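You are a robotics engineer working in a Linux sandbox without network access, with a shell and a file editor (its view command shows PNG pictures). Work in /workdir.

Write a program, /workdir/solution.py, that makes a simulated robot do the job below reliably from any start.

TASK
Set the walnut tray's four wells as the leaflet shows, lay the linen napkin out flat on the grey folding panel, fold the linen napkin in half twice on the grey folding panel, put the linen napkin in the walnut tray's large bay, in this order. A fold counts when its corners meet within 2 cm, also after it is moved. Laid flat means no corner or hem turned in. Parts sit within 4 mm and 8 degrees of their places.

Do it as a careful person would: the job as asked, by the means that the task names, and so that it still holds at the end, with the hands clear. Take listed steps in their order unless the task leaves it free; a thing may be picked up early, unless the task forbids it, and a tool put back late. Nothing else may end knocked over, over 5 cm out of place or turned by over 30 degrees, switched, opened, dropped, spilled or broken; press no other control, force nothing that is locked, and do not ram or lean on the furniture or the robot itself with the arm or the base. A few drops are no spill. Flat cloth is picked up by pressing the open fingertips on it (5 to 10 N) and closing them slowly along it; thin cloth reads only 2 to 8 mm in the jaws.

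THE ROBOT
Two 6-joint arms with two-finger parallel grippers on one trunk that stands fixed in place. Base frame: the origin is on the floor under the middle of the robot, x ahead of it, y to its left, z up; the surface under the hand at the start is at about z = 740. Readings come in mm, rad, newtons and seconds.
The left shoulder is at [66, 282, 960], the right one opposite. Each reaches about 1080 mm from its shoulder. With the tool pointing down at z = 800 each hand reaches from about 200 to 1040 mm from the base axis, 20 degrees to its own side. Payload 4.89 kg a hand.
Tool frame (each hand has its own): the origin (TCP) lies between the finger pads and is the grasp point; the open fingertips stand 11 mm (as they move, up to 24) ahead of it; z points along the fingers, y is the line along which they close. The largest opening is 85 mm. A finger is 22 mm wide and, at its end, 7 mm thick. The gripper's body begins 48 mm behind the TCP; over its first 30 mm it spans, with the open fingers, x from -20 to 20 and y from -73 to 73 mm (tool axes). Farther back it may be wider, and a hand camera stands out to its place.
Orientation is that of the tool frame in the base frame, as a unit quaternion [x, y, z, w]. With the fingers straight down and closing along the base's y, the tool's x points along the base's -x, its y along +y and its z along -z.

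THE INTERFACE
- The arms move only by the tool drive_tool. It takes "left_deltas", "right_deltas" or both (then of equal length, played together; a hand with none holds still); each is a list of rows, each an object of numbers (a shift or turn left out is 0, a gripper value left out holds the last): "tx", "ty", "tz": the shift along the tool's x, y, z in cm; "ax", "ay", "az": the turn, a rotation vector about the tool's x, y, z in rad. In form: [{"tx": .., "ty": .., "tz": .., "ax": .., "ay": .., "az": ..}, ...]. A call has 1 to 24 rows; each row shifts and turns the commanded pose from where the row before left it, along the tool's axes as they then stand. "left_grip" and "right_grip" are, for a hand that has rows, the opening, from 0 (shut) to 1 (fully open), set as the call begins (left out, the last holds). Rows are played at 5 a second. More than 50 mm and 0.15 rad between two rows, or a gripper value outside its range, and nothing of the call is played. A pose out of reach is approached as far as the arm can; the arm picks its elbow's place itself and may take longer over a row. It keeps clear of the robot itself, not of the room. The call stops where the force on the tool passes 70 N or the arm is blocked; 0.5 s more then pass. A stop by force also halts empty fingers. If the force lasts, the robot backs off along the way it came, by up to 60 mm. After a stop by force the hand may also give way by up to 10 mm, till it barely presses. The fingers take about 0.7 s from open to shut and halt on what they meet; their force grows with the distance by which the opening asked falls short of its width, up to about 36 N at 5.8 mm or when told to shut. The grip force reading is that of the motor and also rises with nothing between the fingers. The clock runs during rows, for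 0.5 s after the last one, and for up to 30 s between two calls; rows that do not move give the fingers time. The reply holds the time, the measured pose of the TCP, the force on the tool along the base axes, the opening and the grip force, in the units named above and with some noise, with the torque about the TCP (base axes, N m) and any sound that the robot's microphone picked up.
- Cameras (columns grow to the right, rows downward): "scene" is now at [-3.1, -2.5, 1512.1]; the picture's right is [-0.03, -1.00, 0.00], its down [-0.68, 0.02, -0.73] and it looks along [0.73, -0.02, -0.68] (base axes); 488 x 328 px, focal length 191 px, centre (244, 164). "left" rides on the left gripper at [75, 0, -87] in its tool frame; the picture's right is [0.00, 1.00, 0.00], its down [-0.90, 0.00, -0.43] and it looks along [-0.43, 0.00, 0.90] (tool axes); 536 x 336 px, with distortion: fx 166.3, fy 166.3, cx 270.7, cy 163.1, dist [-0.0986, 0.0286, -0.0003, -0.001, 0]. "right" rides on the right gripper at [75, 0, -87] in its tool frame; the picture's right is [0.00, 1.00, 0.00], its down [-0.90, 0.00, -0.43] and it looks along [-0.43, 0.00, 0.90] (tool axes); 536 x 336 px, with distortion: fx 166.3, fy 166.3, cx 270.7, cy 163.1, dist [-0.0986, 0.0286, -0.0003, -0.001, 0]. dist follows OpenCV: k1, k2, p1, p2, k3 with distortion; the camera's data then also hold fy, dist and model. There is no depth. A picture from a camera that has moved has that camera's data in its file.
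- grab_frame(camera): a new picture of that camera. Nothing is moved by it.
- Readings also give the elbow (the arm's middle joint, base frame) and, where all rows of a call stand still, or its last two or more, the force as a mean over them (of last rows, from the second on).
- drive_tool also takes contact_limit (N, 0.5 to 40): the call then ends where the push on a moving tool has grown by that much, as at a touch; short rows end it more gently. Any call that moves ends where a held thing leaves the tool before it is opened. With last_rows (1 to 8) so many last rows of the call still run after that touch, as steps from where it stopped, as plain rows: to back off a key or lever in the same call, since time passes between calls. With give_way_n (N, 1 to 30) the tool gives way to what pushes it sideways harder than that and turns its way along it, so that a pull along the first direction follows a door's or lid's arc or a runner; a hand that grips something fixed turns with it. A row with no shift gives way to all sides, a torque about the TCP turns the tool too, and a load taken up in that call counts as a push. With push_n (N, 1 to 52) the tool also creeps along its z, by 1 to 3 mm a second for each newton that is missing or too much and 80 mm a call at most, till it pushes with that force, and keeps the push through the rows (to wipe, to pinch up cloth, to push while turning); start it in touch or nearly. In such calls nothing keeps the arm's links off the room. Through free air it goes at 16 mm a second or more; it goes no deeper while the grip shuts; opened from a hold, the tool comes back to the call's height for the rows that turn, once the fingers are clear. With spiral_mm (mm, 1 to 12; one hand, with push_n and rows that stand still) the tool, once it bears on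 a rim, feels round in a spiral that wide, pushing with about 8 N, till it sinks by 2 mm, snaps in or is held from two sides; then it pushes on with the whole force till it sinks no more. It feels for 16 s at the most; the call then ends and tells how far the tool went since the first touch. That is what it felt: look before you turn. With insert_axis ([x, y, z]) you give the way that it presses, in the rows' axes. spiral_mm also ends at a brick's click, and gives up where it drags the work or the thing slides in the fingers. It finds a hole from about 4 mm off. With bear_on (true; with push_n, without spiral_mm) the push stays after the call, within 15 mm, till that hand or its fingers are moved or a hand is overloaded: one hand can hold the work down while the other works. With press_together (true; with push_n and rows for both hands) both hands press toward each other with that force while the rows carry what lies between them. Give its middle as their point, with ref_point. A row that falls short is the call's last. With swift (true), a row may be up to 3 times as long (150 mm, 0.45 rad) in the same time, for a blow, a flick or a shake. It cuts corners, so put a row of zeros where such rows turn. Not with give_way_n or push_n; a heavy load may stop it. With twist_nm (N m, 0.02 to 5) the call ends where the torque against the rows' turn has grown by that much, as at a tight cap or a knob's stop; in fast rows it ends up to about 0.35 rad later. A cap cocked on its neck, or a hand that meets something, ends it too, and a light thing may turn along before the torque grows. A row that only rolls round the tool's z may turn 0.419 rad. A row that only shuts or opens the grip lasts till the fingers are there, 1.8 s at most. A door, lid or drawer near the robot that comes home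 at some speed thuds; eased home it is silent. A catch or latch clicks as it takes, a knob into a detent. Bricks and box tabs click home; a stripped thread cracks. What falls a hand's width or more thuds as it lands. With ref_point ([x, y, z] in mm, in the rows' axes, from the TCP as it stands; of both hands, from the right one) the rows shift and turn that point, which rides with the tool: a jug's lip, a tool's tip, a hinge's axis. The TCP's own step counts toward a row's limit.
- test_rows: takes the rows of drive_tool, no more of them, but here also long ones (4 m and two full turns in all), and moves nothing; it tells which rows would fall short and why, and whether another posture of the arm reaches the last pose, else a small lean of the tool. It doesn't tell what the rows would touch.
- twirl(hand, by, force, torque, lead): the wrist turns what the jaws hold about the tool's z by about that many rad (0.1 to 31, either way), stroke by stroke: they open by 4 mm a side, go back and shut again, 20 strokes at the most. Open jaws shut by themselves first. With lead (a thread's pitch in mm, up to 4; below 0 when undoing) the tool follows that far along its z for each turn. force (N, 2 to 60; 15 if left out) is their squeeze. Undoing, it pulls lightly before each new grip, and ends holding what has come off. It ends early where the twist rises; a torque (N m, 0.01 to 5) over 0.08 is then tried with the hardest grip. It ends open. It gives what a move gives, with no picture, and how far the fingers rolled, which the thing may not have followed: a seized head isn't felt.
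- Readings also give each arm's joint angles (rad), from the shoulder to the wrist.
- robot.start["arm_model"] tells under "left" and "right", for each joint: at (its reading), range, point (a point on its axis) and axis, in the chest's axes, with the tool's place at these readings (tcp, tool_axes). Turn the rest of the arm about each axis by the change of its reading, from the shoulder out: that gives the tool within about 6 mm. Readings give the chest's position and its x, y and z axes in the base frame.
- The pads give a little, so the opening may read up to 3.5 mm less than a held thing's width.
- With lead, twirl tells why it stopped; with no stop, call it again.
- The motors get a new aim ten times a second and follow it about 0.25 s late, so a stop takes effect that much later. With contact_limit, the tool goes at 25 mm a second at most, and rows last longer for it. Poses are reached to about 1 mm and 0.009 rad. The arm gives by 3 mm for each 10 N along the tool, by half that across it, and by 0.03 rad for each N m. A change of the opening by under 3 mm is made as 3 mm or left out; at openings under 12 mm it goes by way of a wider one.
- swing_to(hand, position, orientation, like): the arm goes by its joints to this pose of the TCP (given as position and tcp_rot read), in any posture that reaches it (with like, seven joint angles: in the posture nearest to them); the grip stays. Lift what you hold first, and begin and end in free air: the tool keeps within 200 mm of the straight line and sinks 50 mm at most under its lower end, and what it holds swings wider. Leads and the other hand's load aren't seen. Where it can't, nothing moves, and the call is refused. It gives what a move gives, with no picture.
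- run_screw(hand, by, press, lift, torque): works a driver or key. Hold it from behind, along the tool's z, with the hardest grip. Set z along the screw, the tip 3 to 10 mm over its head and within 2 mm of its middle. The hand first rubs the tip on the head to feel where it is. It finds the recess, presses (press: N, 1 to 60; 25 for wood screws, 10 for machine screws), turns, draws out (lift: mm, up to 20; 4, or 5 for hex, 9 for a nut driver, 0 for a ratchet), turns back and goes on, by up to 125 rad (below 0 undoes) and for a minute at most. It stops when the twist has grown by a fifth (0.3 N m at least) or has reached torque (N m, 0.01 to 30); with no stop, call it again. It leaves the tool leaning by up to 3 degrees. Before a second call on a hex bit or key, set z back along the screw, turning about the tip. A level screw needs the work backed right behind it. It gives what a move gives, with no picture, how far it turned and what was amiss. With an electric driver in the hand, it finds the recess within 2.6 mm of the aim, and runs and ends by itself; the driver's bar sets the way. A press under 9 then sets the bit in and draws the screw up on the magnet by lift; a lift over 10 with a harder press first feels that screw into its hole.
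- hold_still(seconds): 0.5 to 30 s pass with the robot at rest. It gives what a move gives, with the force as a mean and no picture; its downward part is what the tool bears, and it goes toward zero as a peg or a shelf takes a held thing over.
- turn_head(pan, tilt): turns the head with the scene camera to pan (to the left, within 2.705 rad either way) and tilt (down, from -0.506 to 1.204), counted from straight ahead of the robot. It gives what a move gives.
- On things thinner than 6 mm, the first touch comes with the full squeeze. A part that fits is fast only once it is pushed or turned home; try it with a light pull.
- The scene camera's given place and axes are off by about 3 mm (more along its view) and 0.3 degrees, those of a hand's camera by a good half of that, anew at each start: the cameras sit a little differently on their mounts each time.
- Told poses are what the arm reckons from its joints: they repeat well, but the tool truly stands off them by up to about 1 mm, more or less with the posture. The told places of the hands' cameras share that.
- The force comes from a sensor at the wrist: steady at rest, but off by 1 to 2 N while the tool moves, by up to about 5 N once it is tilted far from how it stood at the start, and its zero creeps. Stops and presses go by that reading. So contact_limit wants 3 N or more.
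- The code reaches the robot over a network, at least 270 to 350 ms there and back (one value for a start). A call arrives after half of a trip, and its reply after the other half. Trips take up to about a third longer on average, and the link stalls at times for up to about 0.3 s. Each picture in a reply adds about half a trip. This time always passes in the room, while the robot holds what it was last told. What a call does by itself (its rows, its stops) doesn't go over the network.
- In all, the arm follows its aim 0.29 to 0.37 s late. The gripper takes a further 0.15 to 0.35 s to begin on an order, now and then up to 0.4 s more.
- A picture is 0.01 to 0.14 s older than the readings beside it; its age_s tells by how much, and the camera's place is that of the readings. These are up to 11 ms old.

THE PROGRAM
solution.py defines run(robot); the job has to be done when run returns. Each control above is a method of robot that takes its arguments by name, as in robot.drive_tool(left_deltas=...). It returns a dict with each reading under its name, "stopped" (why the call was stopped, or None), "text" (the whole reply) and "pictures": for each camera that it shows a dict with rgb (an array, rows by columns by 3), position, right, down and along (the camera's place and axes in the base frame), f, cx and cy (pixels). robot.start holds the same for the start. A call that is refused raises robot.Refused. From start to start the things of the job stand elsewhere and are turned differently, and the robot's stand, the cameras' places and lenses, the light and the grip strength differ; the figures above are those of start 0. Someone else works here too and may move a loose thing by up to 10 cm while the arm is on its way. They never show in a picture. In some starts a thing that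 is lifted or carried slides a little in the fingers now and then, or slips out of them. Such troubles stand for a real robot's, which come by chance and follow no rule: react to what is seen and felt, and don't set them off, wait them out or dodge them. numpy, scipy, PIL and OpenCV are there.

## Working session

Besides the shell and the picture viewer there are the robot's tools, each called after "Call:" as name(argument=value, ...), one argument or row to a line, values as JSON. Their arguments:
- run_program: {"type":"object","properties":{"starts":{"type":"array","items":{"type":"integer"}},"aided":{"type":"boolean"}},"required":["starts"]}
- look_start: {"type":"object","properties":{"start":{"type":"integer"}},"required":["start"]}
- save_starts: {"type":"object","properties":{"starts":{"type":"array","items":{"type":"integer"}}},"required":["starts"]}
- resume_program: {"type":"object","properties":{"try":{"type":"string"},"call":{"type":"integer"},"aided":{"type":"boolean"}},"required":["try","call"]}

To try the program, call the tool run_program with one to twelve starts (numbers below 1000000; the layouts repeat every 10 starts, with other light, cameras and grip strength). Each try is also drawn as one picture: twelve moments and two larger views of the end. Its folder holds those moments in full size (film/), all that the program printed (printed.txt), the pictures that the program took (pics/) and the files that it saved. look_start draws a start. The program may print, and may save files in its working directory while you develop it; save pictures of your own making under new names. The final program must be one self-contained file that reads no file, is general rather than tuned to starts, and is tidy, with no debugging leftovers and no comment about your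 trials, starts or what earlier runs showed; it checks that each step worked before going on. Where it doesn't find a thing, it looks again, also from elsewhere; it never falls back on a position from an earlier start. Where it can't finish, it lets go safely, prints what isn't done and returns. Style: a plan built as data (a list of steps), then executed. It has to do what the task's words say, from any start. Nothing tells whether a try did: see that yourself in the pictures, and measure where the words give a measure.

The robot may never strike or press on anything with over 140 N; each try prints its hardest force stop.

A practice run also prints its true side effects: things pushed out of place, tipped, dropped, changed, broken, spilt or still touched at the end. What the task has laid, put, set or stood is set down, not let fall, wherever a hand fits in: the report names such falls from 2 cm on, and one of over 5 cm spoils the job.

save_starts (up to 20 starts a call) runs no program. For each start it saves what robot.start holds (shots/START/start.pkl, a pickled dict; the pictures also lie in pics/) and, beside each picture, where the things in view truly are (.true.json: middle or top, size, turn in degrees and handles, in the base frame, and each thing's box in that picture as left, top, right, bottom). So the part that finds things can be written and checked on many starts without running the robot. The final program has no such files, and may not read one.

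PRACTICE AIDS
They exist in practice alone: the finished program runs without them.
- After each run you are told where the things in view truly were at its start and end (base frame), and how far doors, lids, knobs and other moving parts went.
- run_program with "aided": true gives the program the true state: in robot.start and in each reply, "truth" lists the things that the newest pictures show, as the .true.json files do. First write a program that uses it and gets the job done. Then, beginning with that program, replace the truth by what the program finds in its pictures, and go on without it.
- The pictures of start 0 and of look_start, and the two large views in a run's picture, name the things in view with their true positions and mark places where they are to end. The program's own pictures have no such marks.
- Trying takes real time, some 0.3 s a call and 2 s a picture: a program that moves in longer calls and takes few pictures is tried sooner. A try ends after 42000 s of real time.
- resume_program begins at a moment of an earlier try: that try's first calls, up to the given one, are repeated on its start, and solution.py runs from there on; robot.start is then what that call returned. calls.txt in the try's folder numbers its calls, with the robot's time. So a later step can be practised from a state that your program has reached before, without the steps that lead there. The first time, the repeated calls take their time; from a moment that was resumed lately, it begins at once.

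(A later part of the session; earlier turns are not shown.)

```bash
cd /workdir; for i in 0 1 3 4; do echo "#### m$i"; cat dev/m$i.py; done
```

```text
#### m0

import os,re
def variant():
    m=re.search(r'start(\d+)',os.getcwd()); return int(m.group(1)) if m else 0
def nap(rig):
    r=rig.robot.grab_frame(camera='scene'); _take(r.get('truth')); return np.array(TRUTH['linen napkin']['own_corners'])[:,:2]
def state(rig,tag):
    C=nap(rig); n=TRUTH['linen napkin']; K=np.array(n['own_corners'])
    log(tag,str([[int(x) for x in c] for c in K]).replace(' ',''),f"{n['lies_open']:.2f}",n['top_z'],'d',str([round(np.linalg.norm(K[i]-K[j])) for i,j in((0,1),(1,2),(2,3),(3,0),(0,2),(1,3))])); return C
def snap(rig,tag,cams=HANDS):
    for c in cams:
        im=rig.robot.grab_frame(camera=c)['pictures'][c]['rgb']
        cv2.imwrite(f'v_{tag}_{c}.png',(im if c=='scene' else im[::-1,::-1])[...,::-1])
def quad(view,c,half=260,z=743):
    ch=Chart(view,np.array(c)-half,np.array(c)+half,z,1.5); m=ch.largest(ch.orange&~ch.wood|(ch.blue<-.45)&(ch.red>.1),9); pts=ch.xy[m]
    if len(pts)<100: return np.array(c)+75*np.array([[1,-1],[-1,-1],[-1,1],[1,1.]])
    _,_,t=cv2.minAreaRect(pts.astype(np.float32)); t=(t+45)%90-45
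    return np.array([pts[np.argmax(pts@toward(t+a))] for a in(-45,-135,135,45)])   # far right, near right, near left, far left
def topview(rig,tag,c,half=190,z=1100):
    rig.follow([{h:at_height(rig.pose(h),max(840,rig.pose(h).at[2])) for h in HANDS}],step=30)
    rig.travel({LEFT:Pose(np.array([600,330,930.]),tool_axes(0))},grip=85,clear=840)
    rig.travel({RIGHT:vantage(RIGHT,np.array(c)-(.2*(z-740),0),z,0)},grip=85,clear=840)
    v=rig.view(RIGHT); im=top(v,c[0]-half,c[0]+half,c[1]-half,c[1]+half,742,half/190)[...,::-1].copy()
    C=state(rig,tag)
    for i,p in enumerate(C): cv2.circle(im,(int((c[1]+half-p[1])*190/half),int((c[0]+half-p[0])*190/half)),2,[(0,0,255),(0,255,0),(255,0,0),(255,255,255)][i],-1)
    cv2.imwrite(f'v_{tag}_top.png',im)
    Q=quad(v,c); log('   quad',Q); return Q
def tips(rig,h): p=rig.pose(h); return p.at+24*p.axes[:,2]
def tip_pose(xy,height,axes):
    return Pose(point(xy,TABLE+height+11*abs(axes[2,0])+7*abs(axes[2,1]))-24.0*axes[:,2],axes)
def leaning(hand,xy,height,yaw,to=None,least=0):
    to=heading(xy-SHOULDER[hand][:2]) if to is None else to
    for lean in range(int(least),46):
        p=tip_pose(xy,height,tool_axes(yaw,lean,to))
        if reaches(hand,p): break
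    else: log('UNREACHABLE',hand,xy,height,yaw)
    return p
def level(hand,xy,yaw,least=0):
    return leaning(hand,xy,0,yaw,yaw if toward(yaw)@(xy-SHOULDER[hand][:2])>0 else yaw+180,least)
def shifted(p,v): return Pose(p.at+point(np.array(v,float),0.),p.axes)
def pinch(rig,poses,op=36,F=7,inward=None,steps=4):
    hs=list(poses)
    rig.travel({h:raised(p,35) for h,p in poses.items()},grip=op,clear=830)
    rig.follow([{h:raised(p,5) for h,p in poses.items()}],step=20)
    rig.stay(hs,5,push_n=F); z=[rig.pose(h).at[2]-poses[h].at[2] for h in hs]
    if inward is not None:
        for k in range(1,steps):
            rig.follow([{h:shifted(rig.pose(h),inward*op/2/steps*(2 if k==1 else 1)) for h in hs}],grip=op*(1-k/steps),push_n=F,settle=1)
    rig.stay(hs,3,grip=0,push_n=F); rig.stay(hs,1)
    log('pinch',[rig.opening(h) for h in hs],'dz',z,'moved',[rig.pose(h).at-poses[h].at for h in hs])
    return all(.7<rig.opening(h)<14 for h in hs)
def release(rig,hs,op=30,up=45):
    rig.stay(hs,1,grip=op); rig.follow([{h:Pose(rig.pose(h).at-up*rig.pose(h).axes[:,2],rig.pose(h).axes) for h in hs}],step=15)
def edge_pose(hand,xy,out,yaw,op=36,outside=3,least=0):
    return level(hand,xy-(op/2-outside)*out,yaw,least)
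def pair(mid,H,w,least=0,turn=0):
    u=toward(90+turn); mid=np.array(mid,float)
    return {LEFT:leaning(LEFT,mid+u*w/2,H,turn-90,turn,least),RIGHT:leaning(RIGHT,mid-u*w/2,H,turn+90,turn,least)}
def fetch(rig,back=70):
    rig.rest(RIGHT); C=state(rig,'start')
    for _ in range(3):
        A,B=C[1],C[2]
        if A[1]<20: break
        u=unit(B-A); out=across(u); p=A+28*u-back*out; q=p+(np.array([865.,-20])-A)
        P=leaning(LEFT,p,0,-60); Q=leaning(LEFT,q,0,-60)
        rig.travel({LEFT:raised(P,55)},grip=0); rig.move(LEFT,raised(P,14),step=15); rig.stay([LEFT],6,push_n=9); dz=rig.pose(LEFT).at[2]-P.at[2]
        rig.move(LEFT,raised(Q,dz),step=15,push_n=9); log('press',dz,'dragged',rig.pose(LEFT).at-Q.at,rig.force(LEFT)); rig.move(LEFT,raised(rig.pose(LEFT),50),step=25)
        C=state(rig,'slid')
    rig.travel({LEFT:vantage(LEFT,np.array([820,200.]),1020,0)},grip=85); snap(rig,'a0',[LEFT])
def take_corners(rig,y):
    for _ in range(3):
        C=nap(rig); A,B=C[1],C[2]; u=unit(B-A); out=across(u)
        if pinch(rig,{RIGHT:edge_pose(RIGHT,A+14*u,out,heading(u))}): break
        release(rig,[RIGHT])
    q=np.array([880.,y-170]); rig.move(RIGHT,raised(rig.pose(RIGHT),8),leaning(RIGHT,q,8,90),step=20)
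    for _ in range(3):
        C=state(rig,'pulled'); A,B=C[1],C[2]; u=unit(B-A); out=across(u)
        if pinch(rig,{LEFT:edge_pose(LEFT,B-14*u,out,heading(-u))}): break
        release(rig,[LEFT])
    snap(rig,'a1')
def lay(rig,y,V,w=270,x=650):
    m=(tips(rig,LEFT)+tips(rig,RIGHT))[:2]/2; t=heading(tips(rig,LEFT)-tips(rig,RIGHT))-90; w0=gap(tips(rig,LEFT),tips(rig,RIGHT)); log('w0',w0,t)
    rig.follow([{h:raised(rig.pose(h),20) for h in HANDS}],step=12)
    rig.follow([pair(m+(20,0),130,(w+w0)/2,turn=t/2),pair((920,y),310,w),pair((1020,y),305,w)],step=28,settle=8)
    state(rig,'hang')
    path=[((1005,290),(900,258),(840,195),(755,105),(702,50),(672,20),(658,8),(646,4)),
          ((1005,290),(860,255),(800,195),(740,105),(702,50),(672,20),(658,8),(646,4))][V]
    rig.follow([pair((a,y),H,w) for a,H in path],step=16); release(rig,HANDS,36)
def fold1(rig,C,op,lean):
    D,A,B,Cc=C; dl,dr=unit(B-Cc),unit(A-D); L,R=Cc+150*dl,D+150*dr; u=unit(L-R); t=heading(u)-90
    if not pinch(rig,{LEFT:level(LEFT,L-13*u,t-90),RIGHT:level(RIGHT,R+13*u,t+90)},op): raise Trouble('pinch')
    snap(rig,'b0'); m=(L+R)/2; w=gap(L,R)-26; y=m[1]; h=150-op/2
    rig.follow([pair(m,25,w,turn=t),pair(m,h+15,w,turn=t),pair((920,y),h+15,w)],step=18,settle=6); snap(rig,'b1',[LEFT]); state(rig,'hang')
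    rig.follow([pair((a,y),H,w,k*lean) for a,H,k in((900,h+6,0),(810,h-24,.3),(760,h-70,.6),(715,20,1),(695,4,1))],step=14)
    snap(rig,'b2',[LEFT]); release(rig,HANDS,14 if lean else 30)
def fold2(rig,Q,op,bias,stationary=True):
    far=(Q[0]+Q[3])/2; near=(Q[1]+Q[2])/2; out=unit(far-near); t=heading(out); v=across(out)
    if not pinch(rig,{RIGHT:edge_pose(RIGHT,far-bias*v*-1,out,t+90,op)},op,inward=-out if stationary else None): raise Trouble('pinch')
    if not pinch(rig,{LEFT:leaning(LEFT,near+18*out,0,t,t,30)},30): raise Trouble('pinch')
    snap(rig,'c0'); P={h:rig.pose(h) for h in HANDS}; h=135
    at=lambda s,H:{k:raised(shifted(p,s*v),H) for k,p in P.items()}
    rig.follow([at(0,25),at(0,h+18),at(130,h+18)],step=18,settle=6); snap(rig,'c1'); state(rig,'hang')
    rig.follow([at(s,H) for s,H in((110,h+8),(20,h-24),(-30,h-70),(-75,20),(-95,6))],step=14)
    snap(rig,'c2'); release(rig,HANDS,24)
def transfer(rig,Q,op=40):
    t=TRUTH['walnut tray']; tray=Tray(*t['centre'][:2],t['yaw']); bay=tray.place(Tray.BAY_MIDDLE); rig.rest(LEFT)
    u=unit(Q[0]-Q[1]); out=-across(u); yaw=heading(u); mid=(Q[0]+Q[1])/2
    if not pinch(rig,{RIGHT:edge_pose(RIGHT,mid,out,yaw,op,5)},op,inward=-out): return
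    snap(rig,'d0',[RIGHT]); m=tips(rig,RIGHT)[:2]
    go=wrapped(min((tray.turn+90*k for k in range(4)),key=lambda a:abs(wrapped(a+90)))); d=toward(go); y1=go+90
    P=lambda xy,H,yaw: leaning(RIGHT,np.array(xy),H,yaw)
    rig.move(RIGHT,P(m,15,yaw),P(m-15*out,80,yaw),P(m-50*out,160,yaw),step=18,settle=3); snap(rig,'d1',[RIGHT]); state(rig,'hang')
    rig.move(RIGHT,P(bay-150*d,160,y1),step=25,settle=4)
    rig.move(RIGHT,*[P(bay+u*d,H+7,y1) for u,H in((-130,135),(-45,100),(0,62),(40,22),(62,7))],step=14); snap(rig,'d3',[RIGHT]); release(rig,[RIGHT],30)
    topview(rig,'d4',bay,130,1000)
#### m1

def take_corners(rig,y):
    for _ in range(3):
        C=nap(rig); A,B=C[1],C[2]; u=unit(B-A); out=across(u)
        if pinch(rig,{RIGHT:edge_pose(RIGHT,A+14*u,out,heading(u))}): break
        release(rig,[RIGHT])
    q=np.array([880.,y-145]); rig.move(RIGHT,raised(rig.pose(RIGHT),8),leaning(RIGHT,q,8,90),step=20)
    for _ in range(3):
        C=state(rig,'pulled'); A,B=C[1],C[2]; u=unit(B-A); out=across(u)
        if pinch(rig,{LEFT:edge_pose(LEFT,B-14*u,out,heading(-u))}): break
        release(rig,[LEFT])
    snap(rig,'a1')
def lay(rig,y,V,w=270,x=650):
    m=(tips(rig,LEFT)+tips(rig,RIGHT))[:2]/2; t=heading(tips(rig,LEFT)-tips(rig,RIGHT))-90; w0=gap(tips(rig,LEFT),tips(rig,RIGHT)); log('w0',w0,t)
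    rig.follow([{h:raised(rig.pose(h),20) for h in HANDS}],step=12)
    rig.follow([pair(m+(20,0),130,(w+w0)/2,turn=t/2),pair((900,y),340,w)],step=28,settle=8); state(rig,'hang')
    P=pair((900,y),340,w)
    if V==0: rig.robot.hold_still(seconds=8); state(rig,'hang8')
    if V==1:
        for k in (280,286,274): rig.follow([pair((900,y),340,k)],settle=5); state(rig,f'w{k}'); log(rig.force(LEFT),rig.opening(LEFT),rig.opening(RIGHT))
    if V==2:
        for k in (40,0): rig.follow([{LEFT:raised(P[LEFT],k),RIGHT:raised(P[RIGHT],-k)}],settle=8); state(rig,f'tilt{k}')
    rig.follow([pair((1010,y),305,w)],step=28,settle=8); state(rig,'hang')
    path=((1000,290),(900,258),(840,195),(755,105),(702,50),(672,20),(658,8),(646,4))
    rig.follow([pair((a,y+(max(H-20,0)*.25 if V==3 else 0)*min(1,(1000-a)/100)),H,w) for a,H in path],step=16); release(rig,HANDS,36)
def fold2(rig,Q,F,both,lean=24,op=36):
    far=(Q[0]+Q[3])/2; near=(Q[1]+Q[2])/2; out=unit(far-near); t=heading(out); v=across(out)
    P={RIGHT:level(RIGHT,far-14*out,t),LEFT:leaning(LEFT,near+22*out,0,t,t,lean)}
    if both: ok=pinch(rig,P,op,F)
    else: ok=pinch(rig,{RIGHT:P[RIGHT]},op,F) and pinch(rig,{LEFT:P[LEFT]},op,10)
    if not ok: raise Trouble('pinch')
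    snap(rig,'c0'); P={h:rig.pose(h) for h in HANDS}; h=135
    at=lambda s,H:{k:raised(shifted(p,s*v),H) for k,p in P.items()}
    rig.follow([at(0,25),at(0,h+18),at(130,h+18)],step=18,settle=6); snap(rig,'c1'); state(rig,'hang'); log(rig.opening(LEFT),rig.opening(RIGHT))
    rig.follow([at(s,H) for s,H in((110,h+8),(20,h-24),(-30,h-70),(-75,20),(-95,8))],step=14)
    snap(rig,'c2'); state(rig,'down'); release(rig,HANDS,24)
def transfer(rig,Q,kind,op=36):
    t=TRUTH['walnut tray']; tray=Tray(*t['centre'][:2],t['yaw']); bay=tray.place(Tray.BAY_MIDDLE); rig.rest(LEFT)
    u=unit(Q[0]-Q[1]); out=-across(u); yaw=heading(u); mid=(Q[0]+Q[1])/2
    if kind==0: ok=pinch(rig,{RIGHT:raised(tip_pose(mid-(op/2-5)*out,0,tool_axes(yaw,9,heading(-out))),2)},op,12,inward=-out)
    else: ok=pinch(rig,{RIGHT:raised(tip_pose(mid-(op/2-5)*out,0,tool_axes(yaw,5,heading(-out))),2)},op,22)
    if not ok: return
    snap(rig,'d0',[RIGHT]); m=tips(rig,RIGHT)[:2]; state(rig,'pinched')
    go=wrapped(min((tray.turn+90*k for k in range(4)),key=lambda a:abs(wrapped(a+90)))); d=toward(go); y1=go+90
    P=lambda xy,H,yaw: leaning(RIGHT,np.array(xy),H,yaw)
    rig.move(RIGHT,P(m,15,yaw),P(m-15*out,80,yaw),P(m-50*out,160,yaw),step=18,settle=3); snap(rig,'d1',[RIGHT]); state(rig,'hang')
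    rig.move(RIGHT,P(bay-150*d,160,y1),step=25,settle=4)
    rig.move(RIGHT,*[P(bay+u*d,H+7,y1) for u,H in((-130,135),(-45,100),(0,62),(40,22),(66,7))],step=14); snap(rig,'d3',[RIGHT]); release(rig,[RIGHT],30)
    topview(rig,'d4',bay,130,1000)
def run(robot):
    rig=Rig(robot); y=TRUTH['grey folding panel']['top'][1]+25; V=variant()//10
    fetch(rig,35); take_corners(rig,y); lay(rig,y,V%4); topview(rig,'a3',(785,y))
    fold1(rig,nap(rig),36,0); Q=topview(rig,'b4',(760,y))
    fold2(rig,Q,[18,25][V%2],V//2%2); Q=topview(rig,'c4',(760,y-25),130,1000)
    transfer(rig,Q,V%2)
#### m3

def tp(xy,H,yaw,side=0,fwd=0,t=0):
    """tips at xy; leaning by side about the closing axis (toward yaw), then by fwd toward t"""
    ax=Rotation.from_rotvec(point(-across(toward(t)),0.)*math.radians(fwd)).as_matrix()@tool_axes(yaw,side)
    return tip_pose(np.array(xy,float),H,ax)
def fit_side(hand,xy,H,yaw,least,fwd=0):
    for s in range(least,46):
        if reaches(hand,tp(xy,H,yaw,s,fwd)): return s
    log('UNREACH',hand,xy); return 45
def fold1x(rig,C,yk,op=56,F=9):
    D,A,B,Cc=C; N,Fa=(A+B)/2,(D+Cc)/2; u=unit(Fa-N); t=heading(u); sl,sr=10,17
    ol,orr=14+11*math.sin(math.radians(sl))*0,14-5
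    if not pinch(rig,{LEFT:tp(N+18*u,0,t,sl),RIGHT:tp(Fa-9*u,0,t,sr)},op,F,0,1): raise Trouble('pinch')
    L,R=(tips(rig,h)[:2] for h in HANDS); w=gap(L,R); h=153-(op-20)/2; x=628+18
    at=lambda y,H:{LEFT:tp((x,y),H,0,sl),RIGHT:tp((x+w,y),H,0,sr)}
    rig.follow([{LEFT:tp(L,H,t,sl),RIGHT:tp(R,H,t,sr)} for H in(25,h+22)]+[at(yk-260,h+22)],step=18,settle=6); state(rig,'hang')
    rig.follow([at(yk+s,H) for s,H in((-245,h+10),(-135,h-26),(-85,h-75),(-35,20),(-15,4))],step=14)
    release(rig,HANDS,30)
def fold2m(rig,Q,op,F,pull):
    R0,L0=(Q[0]+Q[1])/2,(Q[2]+Q[3])/2; u=unit(L0-R0); t=heading(u)-90; s=13
    if not pinch(rig,{LEFT:tp(L0-20*u,0,t-90,s),RIGHT:tp(R0+20*u,0,t+90,s)},op,F,0,1): raise Trouble('pinch')
    snap(rig,'c0'); L,R=(tips(rig,h)[:2] for h in HANDS); w=gap(L,R)+pull; m=(L+R)/2; h=155-(op-20)/2
    at=lambda x,H:{LEFT:tp((x,m[1]+w/2),H,-90,s,max(0,(x-800)/8)),RIGHT:tp((x,m[1]-w/2),H,90,s,max(0,(x-800)/8))}
    rig.follow([at(m[0],25),at(m[0],h+28),at(900,h+28)],step=18,settle=6); snap(rig,'c1',[RIGHT]); state(rig,'hang'); log(rig.opening(LEFT),rig.opening(RIGHT),rig.force(LEFT))
    rig.follow([at(x,H) for x,H in((890,h+14),(785,h-26),(735,h-75),(690,20),(665,8))],step=14)
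    release(rig,HANDS,20)
def fold2o(rig,Q,op,F):
    m=Q.mean(0); t=heading(Q[0]+Q[3]-Q[1]-Q[2]); h=155-(op-20)/2
    if not pinch(rig,{RIGHT:tp(m,0,t+90)},op,F,0,1): raise Trouble('pinch')
    snap(rig,'c0',[RIGHT]); at=lambda x,H:tp((x,m[1]),H,90,0,max(0,(x-800)/8))
    rig.move(RIGHT,at(m[0],25),at(m[0],h+38),at(900,h+38),step=18,settle=6); snap(rig,'c1',[RIGHT]); state(rig,'hang'); log(rig.opening(RIGHT))
    rig.move(RIGHT,*[at(x,H) for x,H in((890,h+24),(785,h-20),(735,h-72),(690,20),(665,8))],step=14)
    release(rig,[RIGHT],24)
def fold2c(rig,Q,op,F,end):
    u=unit(Q[3]-Q[0]); t=heading(u)-90; out=toward(t); back=op/2-5
    L,R=Q[3]-22*u-back*out,Q[0]+16*u-back*out; sl=fit_side(LEFT,L,3,t-90,14); sr=fit_side(RIGHT,R,3,t+90,5)
    if not pinch(rig,{LEFT:tp(L,0,t-90,sl),RIGHT:tp(R,0,t+90,sr)},op,F,0,1): raise Trouble('pinch')
    snap(rig,'c0'); C=nap(rig); w=gap(L,R); un=unit(Q[2]-Q[1]); tn=heading(un)-90
    R1=(C[1]+C[2])/2+16*un+end*toward(tn); L1=R1+w*un
    def at(k,H,f):
        a=t+k*(tn-t); return {LEFT:tp(L+k*(L1-L),H,a-90,sl+k*(14-sl),f,a),RIGHT:tp(R+k*(R1-R),H,a+90,sr+k*(10-sr),f,a)}
    rig.follow([at(*p) for p in((.02,15,2),(.15,62,8),(.35,100,15),(.55,105,25),(.8,70,35))],step=14,settle=2); snap(rig,'c1',[RIGHT]); state(rig,'over'); log(rig.opening(LEFT),rig.opening(RIGHT))
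    rig.follow([at(*p) for p in((.95,30,40),(1,12,40))],step=10); state(rig,'down'); log('tips',tips(rig,RIGHT))
    release(rig,HANDS,14)
def transfer2(rig,Q,kind,op=50,F=20):
    t=TRUTH['walnut tray']; tray=Tray(*t['centre'][:2],t['yaw']); bay=tray.place(Tray.BAY_MIDDLE); rig.rest(LEFT)
    C=nap(rig); k=np.argmin([gap(q,C.mean(0)) for q in Q]); m=Q.mean(0)
    go=wrapped(min((tray.turn+90*k for k in range(4)),key=lambda a:abs(wrapped(a+90))))
    if kind=='corner':
        out=unit(Q[k]-m); p=C.mean(0); p=p+out*(np.max(C@out)-p@out); go-=45
        ramp=((-170,235),(-150,205),(-60,160),(0,105),(55,40),(88,8))
    else:
        a,b=(Q[0],Q[3]) if (k in(0,3))==(kind=='hems') else (Q[1],Q[2])
        out=across(unit(a-b)); out*=np.sign(out@(a-m)); p=(a+b)/2
        if kind=='hems': p=Q[k]+.3*(a+b-2*Q[k]); p=p+out*(np.max(C@out)-p@out)
        ramp=((-160,175),(-140,150),(-45,110),(0,66),(42,22),(66,7))
    side=min((90,-90),key=lambda s:abs(wrapped(heading(out)+s-20))+abs(wrapped(go+s-20))); yaw=heading(out)+side
    if not pinch(rig,{RIGHT:raised(tip_pose(p-(op/2-5)*out,0,tool_axes(yaw,heading((op,4.5)),heading(-out))),3)},op,F,0,1): return
    snap(rig,'d0',[RIGHT]); m=tips(rig,RIGHT)[:2]; d=toward(go); y1=go+side; state(rig,'pinched')
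    P=lambda xy,H,yaw: leaning(RIGHT,np.array(xy),H,yaw); H0=ramp[0][1]+7
    rig.move(RIGHT,P(m,15,yaw),P(m-15*out,H0/2,yaw),P(m-H0/3*out,H0,yaw),step=18,settle=3); snap(rig,'d1',[RIGHT]); state(rig,'hang'); log(rig.opening(RIGHT))
    rig.move(RIGHT,P(bay+ramp[0][0]*d,H0,y1),step=25,settle=4)
    rig.move(RIGHT,*[P(bay+u*d,H+7,y1) for u,H in ramp[1:]],step=14); release(rig,[RIGHT],30)
    topview(rig,'d4',bay,130,1000)
def run(robot):
    rig=Rig(robot); py=TRUTH['grey folding panel']['top'][1]; y=py+25; V=variant()//10; L=variant()%10==4
    fetch(rig,35); take_corners(rig,y); lay(rig,y,9); topview(rig,'a3',(785,y)); yk=min(py+198,30)
    fold1x(rig,nap(rig),yk); Q=topview(rig,'b4',(783,yk-75))
    if V%3==0: fold2m(rig,Q,60,20,[3,8][L])
    if V%3==1: fold2c(rig,Q,[36,48][L],20,12)
    if V%3==2: fold2o(rig,Q,[50,66][L],24)
    Q=topview(rig,'c4',(720,yk-75),130,1000)
    transfer2(rig,Q,['corner','hems'][V%2])
#### m4

def rel(rig,tag):
    nap(rig); n=TRUTH['linen napkin']; K=np.array(n['own_corners']); o=REF[0]; m=K[[0,2,3]].mean(0); r=K-m
    log(tag,'DABC out/side/z',str([[int(round(p[:2]@o)),int(round(p[:2]@across(o))),int(k[2]-740)] for p,k in zip(r,K)]).replace(' ',''),'top',n['top_z']-740,'max',round(max(np.linalg.norm(a-b) for a in K for b in K)),'2d',round(max(gap(a,b) for a in K for b in K)))
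    return K
REF=[np.array([-1.,0])]
def pinch(rig,poses,op=36,F=7,slow=0,tag=None):
    hs=list(poses)
    rig.travel({h:raised(p,35) for h,p in poses.items()},grip=op,clear=830)
    rig.follow([{h:raised(p,5) for h,p in poses.items()}],step=20)
    if tag: K0=nap(rig)
    rig.stay(hs,6,push_n=F); z=[rig.pose(h).at[2]-poses[h].at[2] for h in hs]
    if F>12: rig.stay(hs,1,grip=16,push_n=F); rig.stay(hs,2,push_n=6); rig.stay(hs,1,grip=0)
    else: rig.stay(hs,3,grip=0,push_n=F)
    rig.stay(hs,1)
    log('pinch',op,F,[rig.opening(h) for h in hs],'dz',z,[rig.pose(h).at[2]-poses[h].at[2] for h in hs],*(['drawn',str((nap(rig)-K0).astype(int).tolist()).replace(' ',''),TRUTH['linen napkin']['top_z']] if tag else []))
    return all(.7<rig.opening(h)<14 for h in hs)
def fold1x(rig,C,yk,op=56,F=9,bias=-2.5):
    D,A,B,Cc=C; N,Fa=(A+B)/2,(D+Cc)/2; u=unit(Fa-N); t=heading(u); sl,sr=10,17; N=N+bias*across(u); Fa=Fa+bias*across(u)
    if not pinch(rig,{LEFT:tp(N+18*u,0,t,sl),RIGHT:tp(Fa-9*u,0,t,sr)},op,F,0,1): raise Trouble('pinch')
    L,R=(tips(rig,h)[:2] for h in HANDS); w=gap(L,R); h=153-(op-20)/2; x=640+18
    at=lambda y,H:{LEFT:tp((x,y),H,0,sl),RIGHT:tp((x+w,y),H,0,sr+3*(H<150))}
    rig.follow([{LEFT:tp(L,H,t,sl),RIGHT:tp(R,H,t,sr)} for H in(25,h+22)]+[at(yk-260,h+22)],step=18,settle=6)
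    rig.follow([at(yk+s,H) for s,H in((-245,h+10),(-135,h-26),(-85,h-75),(-35,20),(-15,4))],step=14)
    release(rig,HANDS,30)
def fold2m(rig,Q,op,F,pull,lean):
    R0,L0=(Q[0]+Q[1])/2,(Q[2]+Q[3])/2; u=unit(L0-R0); t=heading(u)-90; s=13
    if not pinch(rig,{LEFT:tp(L0-20*u,0,t-90,s),RIGHT:tp(R0+20*u,0,t+90,s)},op,F,0,1): raise Trouble('pinch')
    snap(rig,'c0'); L,R=(tips(rig,h)[:2] for h in HANDS); w=gap(L,R)+pull; m=(L+R)/2; h=155-(op-20)/2
    at=lambda x,H,f=0:{LEFT:tp((x,m[1]+w/2),H,-90,s,-f*lean),RIGHT:tp((x,m[1]-w/2),H,90,s,-f*lean)}
    rig.follow([at(m[0],25),at(m[0],h+28),at(540,h+28)],step=18,settle=6); rel(rig,'hang')
    rig.follow([at(775+x,H,f) for x,H,f in((-225,h+14,0),(-120,h-26,.1),(-70,h-75,.5),(-25,20,1),(0,7,1))],step=14); rel(rig,'down')
    release(rig,HANDS,20)
def iron(rig,Q,floor=0):
    o=REF[0]; a,b=sorted(Q,key=lambda q:q@o)[:2]; m=(a+b)/2+12*o; yaw=min((heading(o),heading(-o)),key=lambda y:abs(wrapped(y)))
    for op,s in((60,-25),(60,25)):
        p=level(RIGHT,m+s*across(o),yaw); p=raised(p,floor-24+finger_length(op))
        rig.travel({RIGHT:raised(p,40)},grip=op,clear=810); rig.move(RIGHT,raised(p,10),step=10); rig.stay([RIGHT],5,push_n=7); rig.move(RIGHT,raised(p,40),step=20)
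    rel(rig,'ironed')
def nudge(rig,Q,F,floor=0):
    C=nap(rig); d=(C[[0,2,3]].max(0)+C[[0,2,3]].min(0))/2-C[1]; p=C[1]+45*unit(Q.mean(0)-C[1]); log('want',d@REF[0],d@across(REF[0]))
    P=raised(level(RIGHT,p,0),floor); rig.travel({RIGHT:raised(P,40)},grip=0,clear=810); rig.move(RIGHT,raised(P,14),step=12); rig.stay([RIGHT],6,push_n=F)
    rig.move(RIGHT,shifted(rig.pose(RIGHT),d),step=5,push_n=F); rig.move(RIGHT,raised(rig.pose(RIGHT),40),step=15); rel(rig,'nudged')
def transfer3(rig,Q,op,F,lean):
    t=TRUTH['walnut tray']; tray=Tray(*t['centre'][:2],t['yaw']); bay=tray.place(Tray.BAY_MIDDLE)
    go=wrapped(min((tray.turn+180*k for k in range(2)),key=lambda a:abs(wrapped(a+120))))
    out=-across(unit(Q[3]-Q[0])); p=(Q[0]+Q[3])/2
    ramp=((-160,175,0),(-140,150,0),(-45,110,.1),(0,66,.5),(42,22,1),(62,7,1)); side=90; yaw=heading(out)+side
    if not pinch(rig,{RIGHT:raised(tip_pose(p-(op/2-5)*out,0,tool_axes(yaw,heading((op,4.5)),heading(-out))),3)},op,F,0,1): raise Trouble('p')
    snap(rig,'d0',[RIGHT]); m=tips(rig,RIGHT)[:2]; d=toward(go); y1=go+side; rel(rig,'pinched')
    P=lambda xy,H,yaw,f=0: tp(xy,H,yaw,0,-f*lean,go); H0=ramp[0][1]+7
    rig.move(RIGHT,P(m,15,yaw),P(m-15*out,H0/2,yaw),P(m-H0/3*out,H0,yaw),step=18,settle=3); snap(rig,'d1',[RIGHT]); rel(rig,'hang')
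    rig.move(RIGHT,P(bay+ramp[0][0]*d,H0,y1),step=25,settle=4); REF[0]=-d
    rig.move(RIGHT,*[P(bay+u*d,H+7,y1,f) for u,H,f in ramp[1:]],step=14); rel(rig,'down'); release(rig,[RIGHT],20)
    return bay
def run(robot):
    rig=Rig(robot); py=TRUTH['grey folding panel']['top'][1]; y=py+25; V=variant()//10; L=variant()%10==4
    fetch(rig,35); take_corners(rig,y); lay(rig,y,9); topview(rig,'a3',(785,y)); yk=min(py+198,15)
    fold1x(rig,nap(rig),yk); Q=topview(rig,'b4',(790,yk-75))
    fold2m(rig,Q,[50,60,70][V%3],[16,21][L],4,30); Q=topview(rig,'c4',(720,yk-75),130,1000); rel(rig,'FOLD'); rig.rest(LEFT)
    if V%2: iron(rig,Q)
    nudge(rig,Q,[6,10][L]); Q=topview(rig,'c5',(720,yk-75),130,1000)
    bay=transfer3(rig,Q,[44,56][V//3%2],[16,21][L],35); Q=topview(rig,'d4',bay,130,1000); rel(rig,'TRAY')
    if V%2: iron(rig,Q,7)
    nudge(rig,Q,[6,10][L],7); topview(rig,'d5',bay,130,1000)
```

```bash
cd /workdir; for i in 5 6 7; do echo "#### m$i"; cat dev/m$i.py; done
```

```text
#### m5

EDGE=580.
def fold2m(rig,Q,op,F,pull,lean,bias):
    R0,L0=(Q[0]+Q[1])/2,(Q[2]+Q[3])/2; u=unit(L0-R0); t=heading(u)-90; s=13; R0=R0+bias*toward(t)
    if not pinch(rig,{LEFT:tp(L0-20*u,0,t-90,s),RIGHT:tp(R0+20*u,0,t+90,s)},op,F,0,1): raise Trouble('pinch')
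    for k in range(3):
        if rig.opening(RIGHT)<5: break
        p=rig.pose(RIGHT); rig.stay([RIGHT],1,grip=22); rig.move(RIGHT,shifted(p,(4,0))); rig.stay([RIGHT],2,grip=0); rig.move(RIGHT,p,settle=2); log('again',rig.opening(RIGHT))
    snap(rig,'c0',[RIGHT]); L,R=(tips(rig,h)[:2] for h in HANDS); w=gap(L,R)+pull; m=(L+R)/2; h=155-(op-20)/2
    at=lambda x,H,f=0:{LEFT:tp((x,m[1]+w/2),H,-90,s,-f*lean),RIGHT:tp((x,m[1]-w/2),H,90,s,-f*lean)}
    rig.follow([at(m[0],25),at(m[0],h+28),at(540,h+28)],step=18,settle=6); rel(rig,'hang')
    rig.follow([at(775+x,H,f) for x,H,f in((-225,h+14,0),(-120,h-26,.1),(-70,h-75,.5),(-25,20,1),(0,7,1))],step=14)
    release(rig,HANDS,20)
def slide(rig,p,d,F=7):
    P=tp(p,0,0); rig.travel({RIGHT:raised(P,40)},grip=0,clear=810); rig.move(RIGHT,raised(P,14),step=12); rig.stay([RIGHT],6,push_n=F)
    rig.move(RIGHT,shifted(rig.pose(RIGHT),d),step=10,push_n=F); rig.move(RIGHT,raised(rig.pose(RIGHT),40),step=15)
def free(xy,H,yaw,side,fwd):
    ax=tp(xy,H,yaw,side,fwd).axes; return Pose(point(np.array(xy,float),TABLE+H)-24*ax[:,2],ax)
def edge_grip(rig,poses):
    back={h:Pose(p.at-60*unit(point(p.axes[:,2],0.)),p.axes) for h,p in poses.items()}
    rig.travel(back,grip=85,clear=850); rig.follow([poses],step=15,contact_limit=10); snap(rig,'e%d'%len(poses),list(poses))
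    rig.stay(list(poses),2,grip=0); rig.stay(list(poses),1); log('edge',[rig.opening(h) for h in poses],[rig.force(h) for h in poses])
def fold2s(rig,Q,turn):
    near=(Q[1]+Q[2])/2; slide(rig,near+(95,8),(EDGE-36-Q[1][0],0)); C=state(rig,'slid'); s=13
    yr=C[1:3,1].mean()+20; yl=Q[2][1]-22; bite=EDGE-6-(C[1][0]+C[2][0])/2+2
    at=lambda x,H,f,dy=0:{LEFT:free((x,yl+dy),H,-90,s,f),RIGHT:free((x,yr+dy),H,90,s,f)}
    edge_grip(rig,at(EDGE-6,4,60))
    rig.follow([at(*p) for p in((578,30,55),(605,110,35),(660,230,15),(660,320,0),(565,310,0))],step=22,settle=8); state(rig,'hang')
    rig.follow([at(*p) for p in((576,288,0),(676,256,0),(736,193,5),*turn)],step=16,settle=2); snap(rig,'c1',[RIGHT]); C=state(rig,'half')
    e=(C[0]+C[3])/2; dy=e[1]-(yr-20); x=e[0]+bite
    rig.follow([at(x+51,75,40,dy),at(x+13,34,50,dy)],step=12); C=state(rig,'over'); e=(C[0]+C[3])/2; dy=e[1]-(yr-20); x=e[0]+bite
    rig.follow([at(x,17,50,dy)],step=10); rel(rig,'down'); log('bite',bite)
    release(rig,HANDS,16)
def transfer4(rig,Q,kind):
    t=TRUTH['walnut tray']; tray=Tray(*t['centre'][:2],t['yaw']); bay=tray.place(Tray.BAY_MIDDLE)
    go=wrapped(min((tray.turn+180*k for k in range(2)),key=lambda a:abs(wrapped(a+120))))
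    C=nap(rig); slide(rig,(Q[1]+Q[2])/2+(105,0),(EDGE-40-C[:,0].min(),0)); C=rel(rig,'slid'); yc=C[:,1].mean()
    if kind=='diag':
        yaw,side,x,y=-90,-45,EDGE-10,yc+28; go-=45; ramp=((-170,215,0),(-150,190,0),(-60,148,0),(-5,95,.3),(42,40,1),(66,16,1))
    else:
        yaw,side,x,y=-90,0,EDGE-4,yc+55; ramp=((-160,175,0),(-140,150,0),(-45,110,.1),(-5,68,.5),(30,30,1),(46,15,1))
    edge_grip(rig,{RIGHT:free((x,y),6,yaw,side,60)}); rel(rig,'gripped'); H0=ramp[0][1]+7
    rig.move(RIGHT,free((x+3,y),30,yaw,side,55),free((x+20,y+20*(side!=0)),100,yaw,side*.6,35),free((x+60,y+50*(side!=0)),H0,yaw,0,0),step=18,settle=3); snap(rig,'d1',[RIGHT]); rel(rig,'hang')
    d=toward(go); y1=go+90; P=lambda xy,H,f=0: tp(xy,H-5,y1,0,-f*42,go)
    rig.move(RIGHT,P(bay+ramp[0][0]*d,H0),step=25,settle=4); REF[0]=toward(go+45*(side!=0))
    rig.move(RIGHT,*[P(bay+u*d,H+7,f) for u,H,f in ramp[1:]],step=14); rel(rig,'down'); release(rig,[RIGHT],18)
    return bay
def stretch(rig,by):
    C=nap(rig); u=unit(C[1]-C[3]); P={LEFT:leaning(LEFT,C[3]+40*u,0,-30),RIGHT:leaning(RIGHT,C[1]-50*u,0,60)}
    rig.travel({h:raised(p,40) for h,p in P.items()},grip=0); rig.follow([{h:raised(p,10) for h,p in P.items()}]); rig.stay(HANDS,6,push_n=14)
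    rig.follow([{LEFT:shifted(rig.pose(LEFT),-by*u),RIGHT:shifted(rig.pose(RIGHT),by*u)}],step=2,push_n=14,settle=5); state(rig,'taut'); log(rig.force(RIGHT))
    rig.follow([{h:raised(rig.pose(h),50) for h in HANDS}],step=20); state(rig,'stretched')
def run(robot):
    rig=Rig(robot); py=TRUTH['grey folding panel']['top'][1]; y=py+25; V=variant()//10; L=variant()%10==4
    fetch(rig,35); take_corners(rig,y); lay(rig,y,9); topview(rig,'a3',(785,y)); yk=min(py+198,15)
    if V%6==0: stretch(rig,[6,14][L]); topview(rig,'a4',(785,y))
    fold1x(rig,nap(rig),yk,bias=0); Q=topview(rig,'b4',(790,yk-75))
    if V%2==0: fold2m(rig,Q,60,16,4,30,[4,7][L])
    else: fold2s(rig,Q,[((821,103,15),(769,108,30)),((790,138,15),(760,120,30))][L])
    Q=topview(rig,'c4',(720,yk-75),130,1000); rel(rig,'FOLD'); rig.rest(LEFT)
    bay=transfer4(rig,Q,['diag','diag','mid'][V%3]); Q=topview(rig,'d4',bay,130,1000); rel(rig,'TRAY')
#### m6

def cloth_outline(view,near,within,z=TABLE+3.):
    near=np.array(near,float); ch=Chart(view,near-within,near+within,z,1.0); core=ch.largest(ch.orange&~ch.wood,9.)
    if ch.area(core)<5000: return near+circle((0,0),100.,200)
    rgb=np.nan_to_num(sample(view,point(ch.xy,z))); d=rgb[...,0]-rgb[...,2]
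    m=ch.largest((d>.47*np.median(d[core]))&ndimage.binary_dilation(core,iterations=6),3.)
    return ch.xy[m&~ndimage.binary_erosion(m)]
def tips4(pts,t0=0):
    t=cv2.minAreaRect(pts.astype(np.float32))[2]; t=(t-t0+45)%90-45+t0
    return np.array([pts[np.argsort(pts@toward(t+a))[-3:]].mean(0) for a in(-45,-135,135,45)])
def lines4(pts,Q):
    L=[]
    for a,b in zip(Q,np.roll(Q,-1,0)):
        u=unit(b-a); s=(pts-a)@u/gap(a,b); k=(s>.1)&(s<.9)&(abs((pts-a)@across(u))<18)
        if k.sum()<5: L.append((a,u)); continue
        f=cv2.fitLine(pts[k].astype(np.float32),cv2.DIST_HUBER,0,.01,.01).ravel(); L.append((f[2:],f[:2]))
    X=lambda p,q:p[0]+p[1]*((q[0]-p[0])@across(q[1]))/(p[1]@across(q[1]))
    return np.array([X(L[i-1],L[i]) for i in range(4)])
def topview(rig,tag,c,half=190,z=1060,t0=0):
    rig.follow([{h:at_height(rig.pose(h),max(840,rig.pose(h).at[2])) for h in HANDS}],step=30)
    rig.travel({LEFT:Pose(np.array([600,330,930.]),tool_axes(0)),RIGHT:vantage(RIGHT,np.array(c)-(.1*(z-740),0),z,0)},grip=85,clear=840)
    v=rig.view(RIGHT); im=top(v,c[0]-half,c[0]+half,c[1]-half,c[1]+half,742,half/190)[...,::-1].copy()
    C=state(rig,tag)
    for i,p in enumerate(C): cv2.circle(im,(int((c[1]+half-p[1])*190/half),int((c[0]+half-p[0])*190/half)),2,[(0,0,255),(0,255,0),(255,0,0),(255,255,255)][i],-1)
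    cv2.imwrite(f'v_{tag}_top.png',im)
    pts=cloth_outline(v,c,220); Q=tips4(pts,t0); Ln=lines4(pts,Q); log('   seen',str(Q.round().astype(int).tolist()).replace(' ',''),'lines',str(Ln.round().astype(int).tolist()).replace(' ','')); return Q,Ln
def iron(rig,Q,F,secs):
    u=unit(Q[2]-Q[1]); inn=-across(u); t=heading(inn)
    for s in(10,30):
        P={LEFT:tp(Q[2]-s*u+12*inn,0,t),RIGHT:tp(Q[1]+s*u+12*inn,0,t)}
        rig.travel({h:raised(p,25) for h,p in P.items()},grip=6,clear=790); rig.follow([{h:raised(p,5) for h,p in P.items()}],step=8); rig.stay(HANDS,int(5*secs),push_n=F)
        rig.follow([{h:raised(p,25) for h,p in P.items()}]); state(rig,'iron')
def square(rig,Q,gain):
    d=gap(Q[0],Q[2])-gap(Q[1],Q[3]); a,b=(Q[3],Q[1]) if d>0 else (Q[2],Q[0]); by=2+gain*abs(d); u=unit(b-a); log('square',d,by)
    P={LEFT:leaning(LEFT,a+45*u,0,-30),RIGHT:leaning(RIGHT,b-45*u,0,60)}
    rig.travel({h:raised(p,40) for h,p in P.items()},grip=0); rig.follow([{h:raised(p,10) for h,p in P.items()}]); rig.stay(HANDS,6,push_n=12)
    rig.follow([{LEFT:shifted(rig.pose(LEFT),-by*u),RIGHT:shifted(rig.pose(RIGHT),by*u)}],step=2,push_n=12,settle=3)
    rig.follow([{h:raised(rig.pose(h),50) for h in HANDS}],step=20)
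def fold2m(rig,Q,op,F,pull,lean):
    R0,L0=(Q[0]+Q[1])/2,(Q[2]+Q[3])/2; u=unit(L0-R0); t=heading(u)-90; s=13; C=nap(rig); log('mid',R0,L0,'outer',C[0,0]-153.5,'inner',C[3,0]-153.5)
    if not pinch(rig,{LEFT:tp(L0-20*u,0,t-90,s),RIGHT:tp(R0+20*u,0,t+90,s)},op,F,0,1): raise Trouble('pinch')
    snap(rig,'c0',[RIGHT]); L,R=(tips(rig,h)[:2] for h in HANDS); w=gap(L,R)+pull; m=(L+R)/2; h=155-(op-20)/2
    at=lambda x,H,f=0:{LEFT:tp((x,m[1]+w/2),H,-90,s,-f*lean),RIGHT:tp((x,m[1]-w/2),H,90,s,-f*lean)}
    rig.follow([at(m[0],25),at(m[0],h+28),at(540,h+28)],step=18,settle=6); rel(rig,'hang')
    rig.follow([at(775+x,H,f) for x,H,f in((-225,h+14,0),(-120,h-26,.1),(-70,h-75,.5),(-25,20,1),(0,7,1))],step=14)
    release(rig,HANDS,20)
def transfer5(rig,table,Q,kind,bite):
    tray=table.tray; bay=tray.place(Tray.BAY_MIDDLE); go=wrapped(min((tray.turn+180*k for k in range(2)),key=lambda a:abs(wrapped(a+120))))
    m=Q.mean(0); C=nap(rig); ys=-70.
    if kind=='diag': lead=C.mean(0); go-=45; ramp=((-160,215,0),(-145,190,0),(-60,148,0),(-5,95,.3),(42,40,1),(66,16,1))
    else: lead=(Q[1]+Q[2])/2; ramp=((-150,165,0),(-135,140,0),(-45,105,.1),(-5,66,.5),(28,30,1),(44,15,1))
    turn=wrapped(180-heading(lead-m)); r=gap(lead,m); op=60; drop=finger_length(op)-24
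    P=lambda xy,yaw,H=0: raised(tp(xy,H,yaw),drop)
    sh=free((EDGE-1,ys),17,-90,0,90)
    rig.travel({RIGHT:Pose(sh.at+(-40,0,110),tp((0,0),0,-90,0,45).axes)},grip=40,clear=850); rig.move(RIGHT,shifted(sh,(-30,0))); rig.move(RIGHT,sh,step=10,contact_limit=6); log('shelf',rig.pose(RIGHT).at-sh.at)
    rig.travel({LEFT:P(m,-turn,45)},grip=op,clear=850); rig.move(LEFT,P(m,-turn,14),step=12); rig.stay([LEFT],6,push_n=8); H=rig.pose(LEFT).at[2]-P(m,0).at[2]
    rig.move(LEFT,P((EDGE+r+6,ys),0,H),step=8,push_n=8,settle=2); rel(rig,'turned'); C=nap(rig); e=(C.mean(0) if kind=='diag' else np.array([C[:,0].mean(),ys])); log('lead',e,H)
    rig.move(LEFT,shifted(rig.pose(LEFT),np.array([EDGE-3-bite,ys])-e),step=6,push_n=8,settle=1); rig.move(LEFT,raised(rig.pose(LEFT),60),step=20); rel(rig,'slid'); snap(rig,'e1')
    rig.stay([RIGHT],2,grip=0); log('edge',rig.opening(RIGHT)); rig.rest(LEFT); rel(rig,'gripped'); H0=ramp[0][1]+7; x=EDGE
    rig.move(RIGHT,free((x+3,ys),50,-90,0,70),free((x+25,ys),115,-90,0,35),free((x+70,ys),H0,-90,0,0),step=18,settle=3); snap(rig,'d1',[RIGHT]); rel(rig,'hang')
    d=toward(go); y1=go+90; T=lambda xy,H,f=0: tp(xy,H-5,y1,0,-f*45,go)
    rig.move(RIGHT,T(bay+ramp[0][0]*d,H0),step=25,settle=4); REF[0]=toward(go+45*(kind=='diag'))
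    rig.move(RIGHT,*[T(bay+u*d,H+7,f) for u,H,f in ramp[1:]],step=14); rel(rig,'down'); release(rig,[RIGHT],18)
    return bay
def run(robot):
    rig=Rig(robot); table=Table(rig); survey(table); py=TRUTH['grey folding panel']['top'][1]; y=py+25; V=variant()//10; L=variant()%10==4
    fetch(rig,35); take_corners(rig,y); lay(rig,y,9); Q,_=topview(rig,'a3',(785,y)); yk=min(py+198,15)
    if V%3: iron(rig,Q,*[None,(12,1.2),(25,4.6)][V%3]); Q,_=topview(rig,'a4',(785,y))
    for k in range(2):
        if abs(gap(Q[0],Q[2])-gap(Q[1],Q[3]))>5: square(rig,Q,.5); Q,Ln=topview(rig,'a5',(785,y))
    fold1x(rig,nap(rig),yk,bias=0); Q,Ln=topview(rig,'b4',(790,yk-75))
    fold2m(rig,Ln,60,16,4,30); Q,Ln=topview(rig,'c4',(720,yk-75),130,1000); rel(rig,'FOLD'); rig.rest(LEFT)
    bay=transfer5(rig,table,Ln,'mid' if L and V%2 else 'diag',30); topview(rig,'d4',bay,130,1000); rel(rig,'TRAY')
#### m7

def iron(rig,Q,F=12,secs=1.2):
    u=unit(Q[2]-Q[1]); inn=-across(u); t=heading(inn)
    for s in(20,):
        P={LEFT:tp(Q[2]-s*u+12*inn,0,t-90),RIGHT:tp(Q[1]+s*u+12*inn,0,t+90)}
        rig.travel({h:raised(p,40) for h,p in P.items()},grip=10,clear=850); rig.follow([{h:raised(p,5) for h,p in P.items()}],step=10); rig.stay(HANDS,int(5*secs),push_n=F)
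        rig.follow([{h:raised(p,25) for h,p in P.items()}])
def fold2m(rig,Q,ir,il,sr,sl,op,F,pull=4,lean=30):
    R0,L0=(Q[0]+Q[1])/2,(Q[2]+Q[3])/2; u=unit(L0-R0); t=heading(u)-90; C=nap(rig); log('mid',R0,L0,'outer',C[0,0]-156,'inner',C[3,0]-156,'var',ir,il,sr,sl,op,F)
    if not pinch(rig,{LEFT:tp(L0-il*u,0,t-90,sl),RIGHT:tp(R0+ir*u,0,t+90,sr)},op,F,0,1): raise Trouble('pinch')
    snap(rig,'c0',[RIGHT]); L,R=(tips(rig,h)[:2] for h in HANDS); w=gap(L,R)+pull; m=(L+R)/2; h=155-(op-20)/2
    at=lambda x,H,f=0:{LEFT:tp((x,m[1]+w/2),H,-90,sl,-f*lean),RIGHT:tp((x,m[1]-w/2),H,90,sr,-f*lean)}
    rig.follow([at(m[0],25),at(m[0],h+28),at(540,h+28)],step=18,settle=6); rel(rig,'hang')
    rig.follow([at(775+x,H,f) for x,H,f in((-225,h+14,0),(-120,h-26,.1),(-70,h-75,.5),(-25,20,1),(0,7,1))],step=14)
    release(rig,HANDS,20)
def run(robot):
    rig=Rig(robot); table=Table(rig); survey(table); py=TRUTH['grey folding panel']['top'][1]; y=py+25; V=variant()//10; L=variant()%10==4
    fetch(rig,35); take_corners(rig,y); lay(rig,y,9); Q,_=topview(rig,'a3',(785,y)); yk=min(py+198,15)
    iron(rig,Q); Q,_=topview(rig,'a4',(785,y))
    square(rig,Q,.46); Q,Ln=topview(rig,'a5',(785,y))
    fold1x(rig,nap(rig),yk,bias=0); Q,Ln=topview(rig,'b4',(790,yk-75))
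    fold2m(rig,Ln,*[(30,18,14,14,60,16),(22,20,2,24,60,16),(30,20,2,26,60,16),(36,18,16,16,60,16),(24,20,7,20,56,19),(26,20,2,25,68,13)][V%6]); Q,Ln=topview(rig,'c4',(720,yk-75),130,1000); rel(rig,'FOLD')
```

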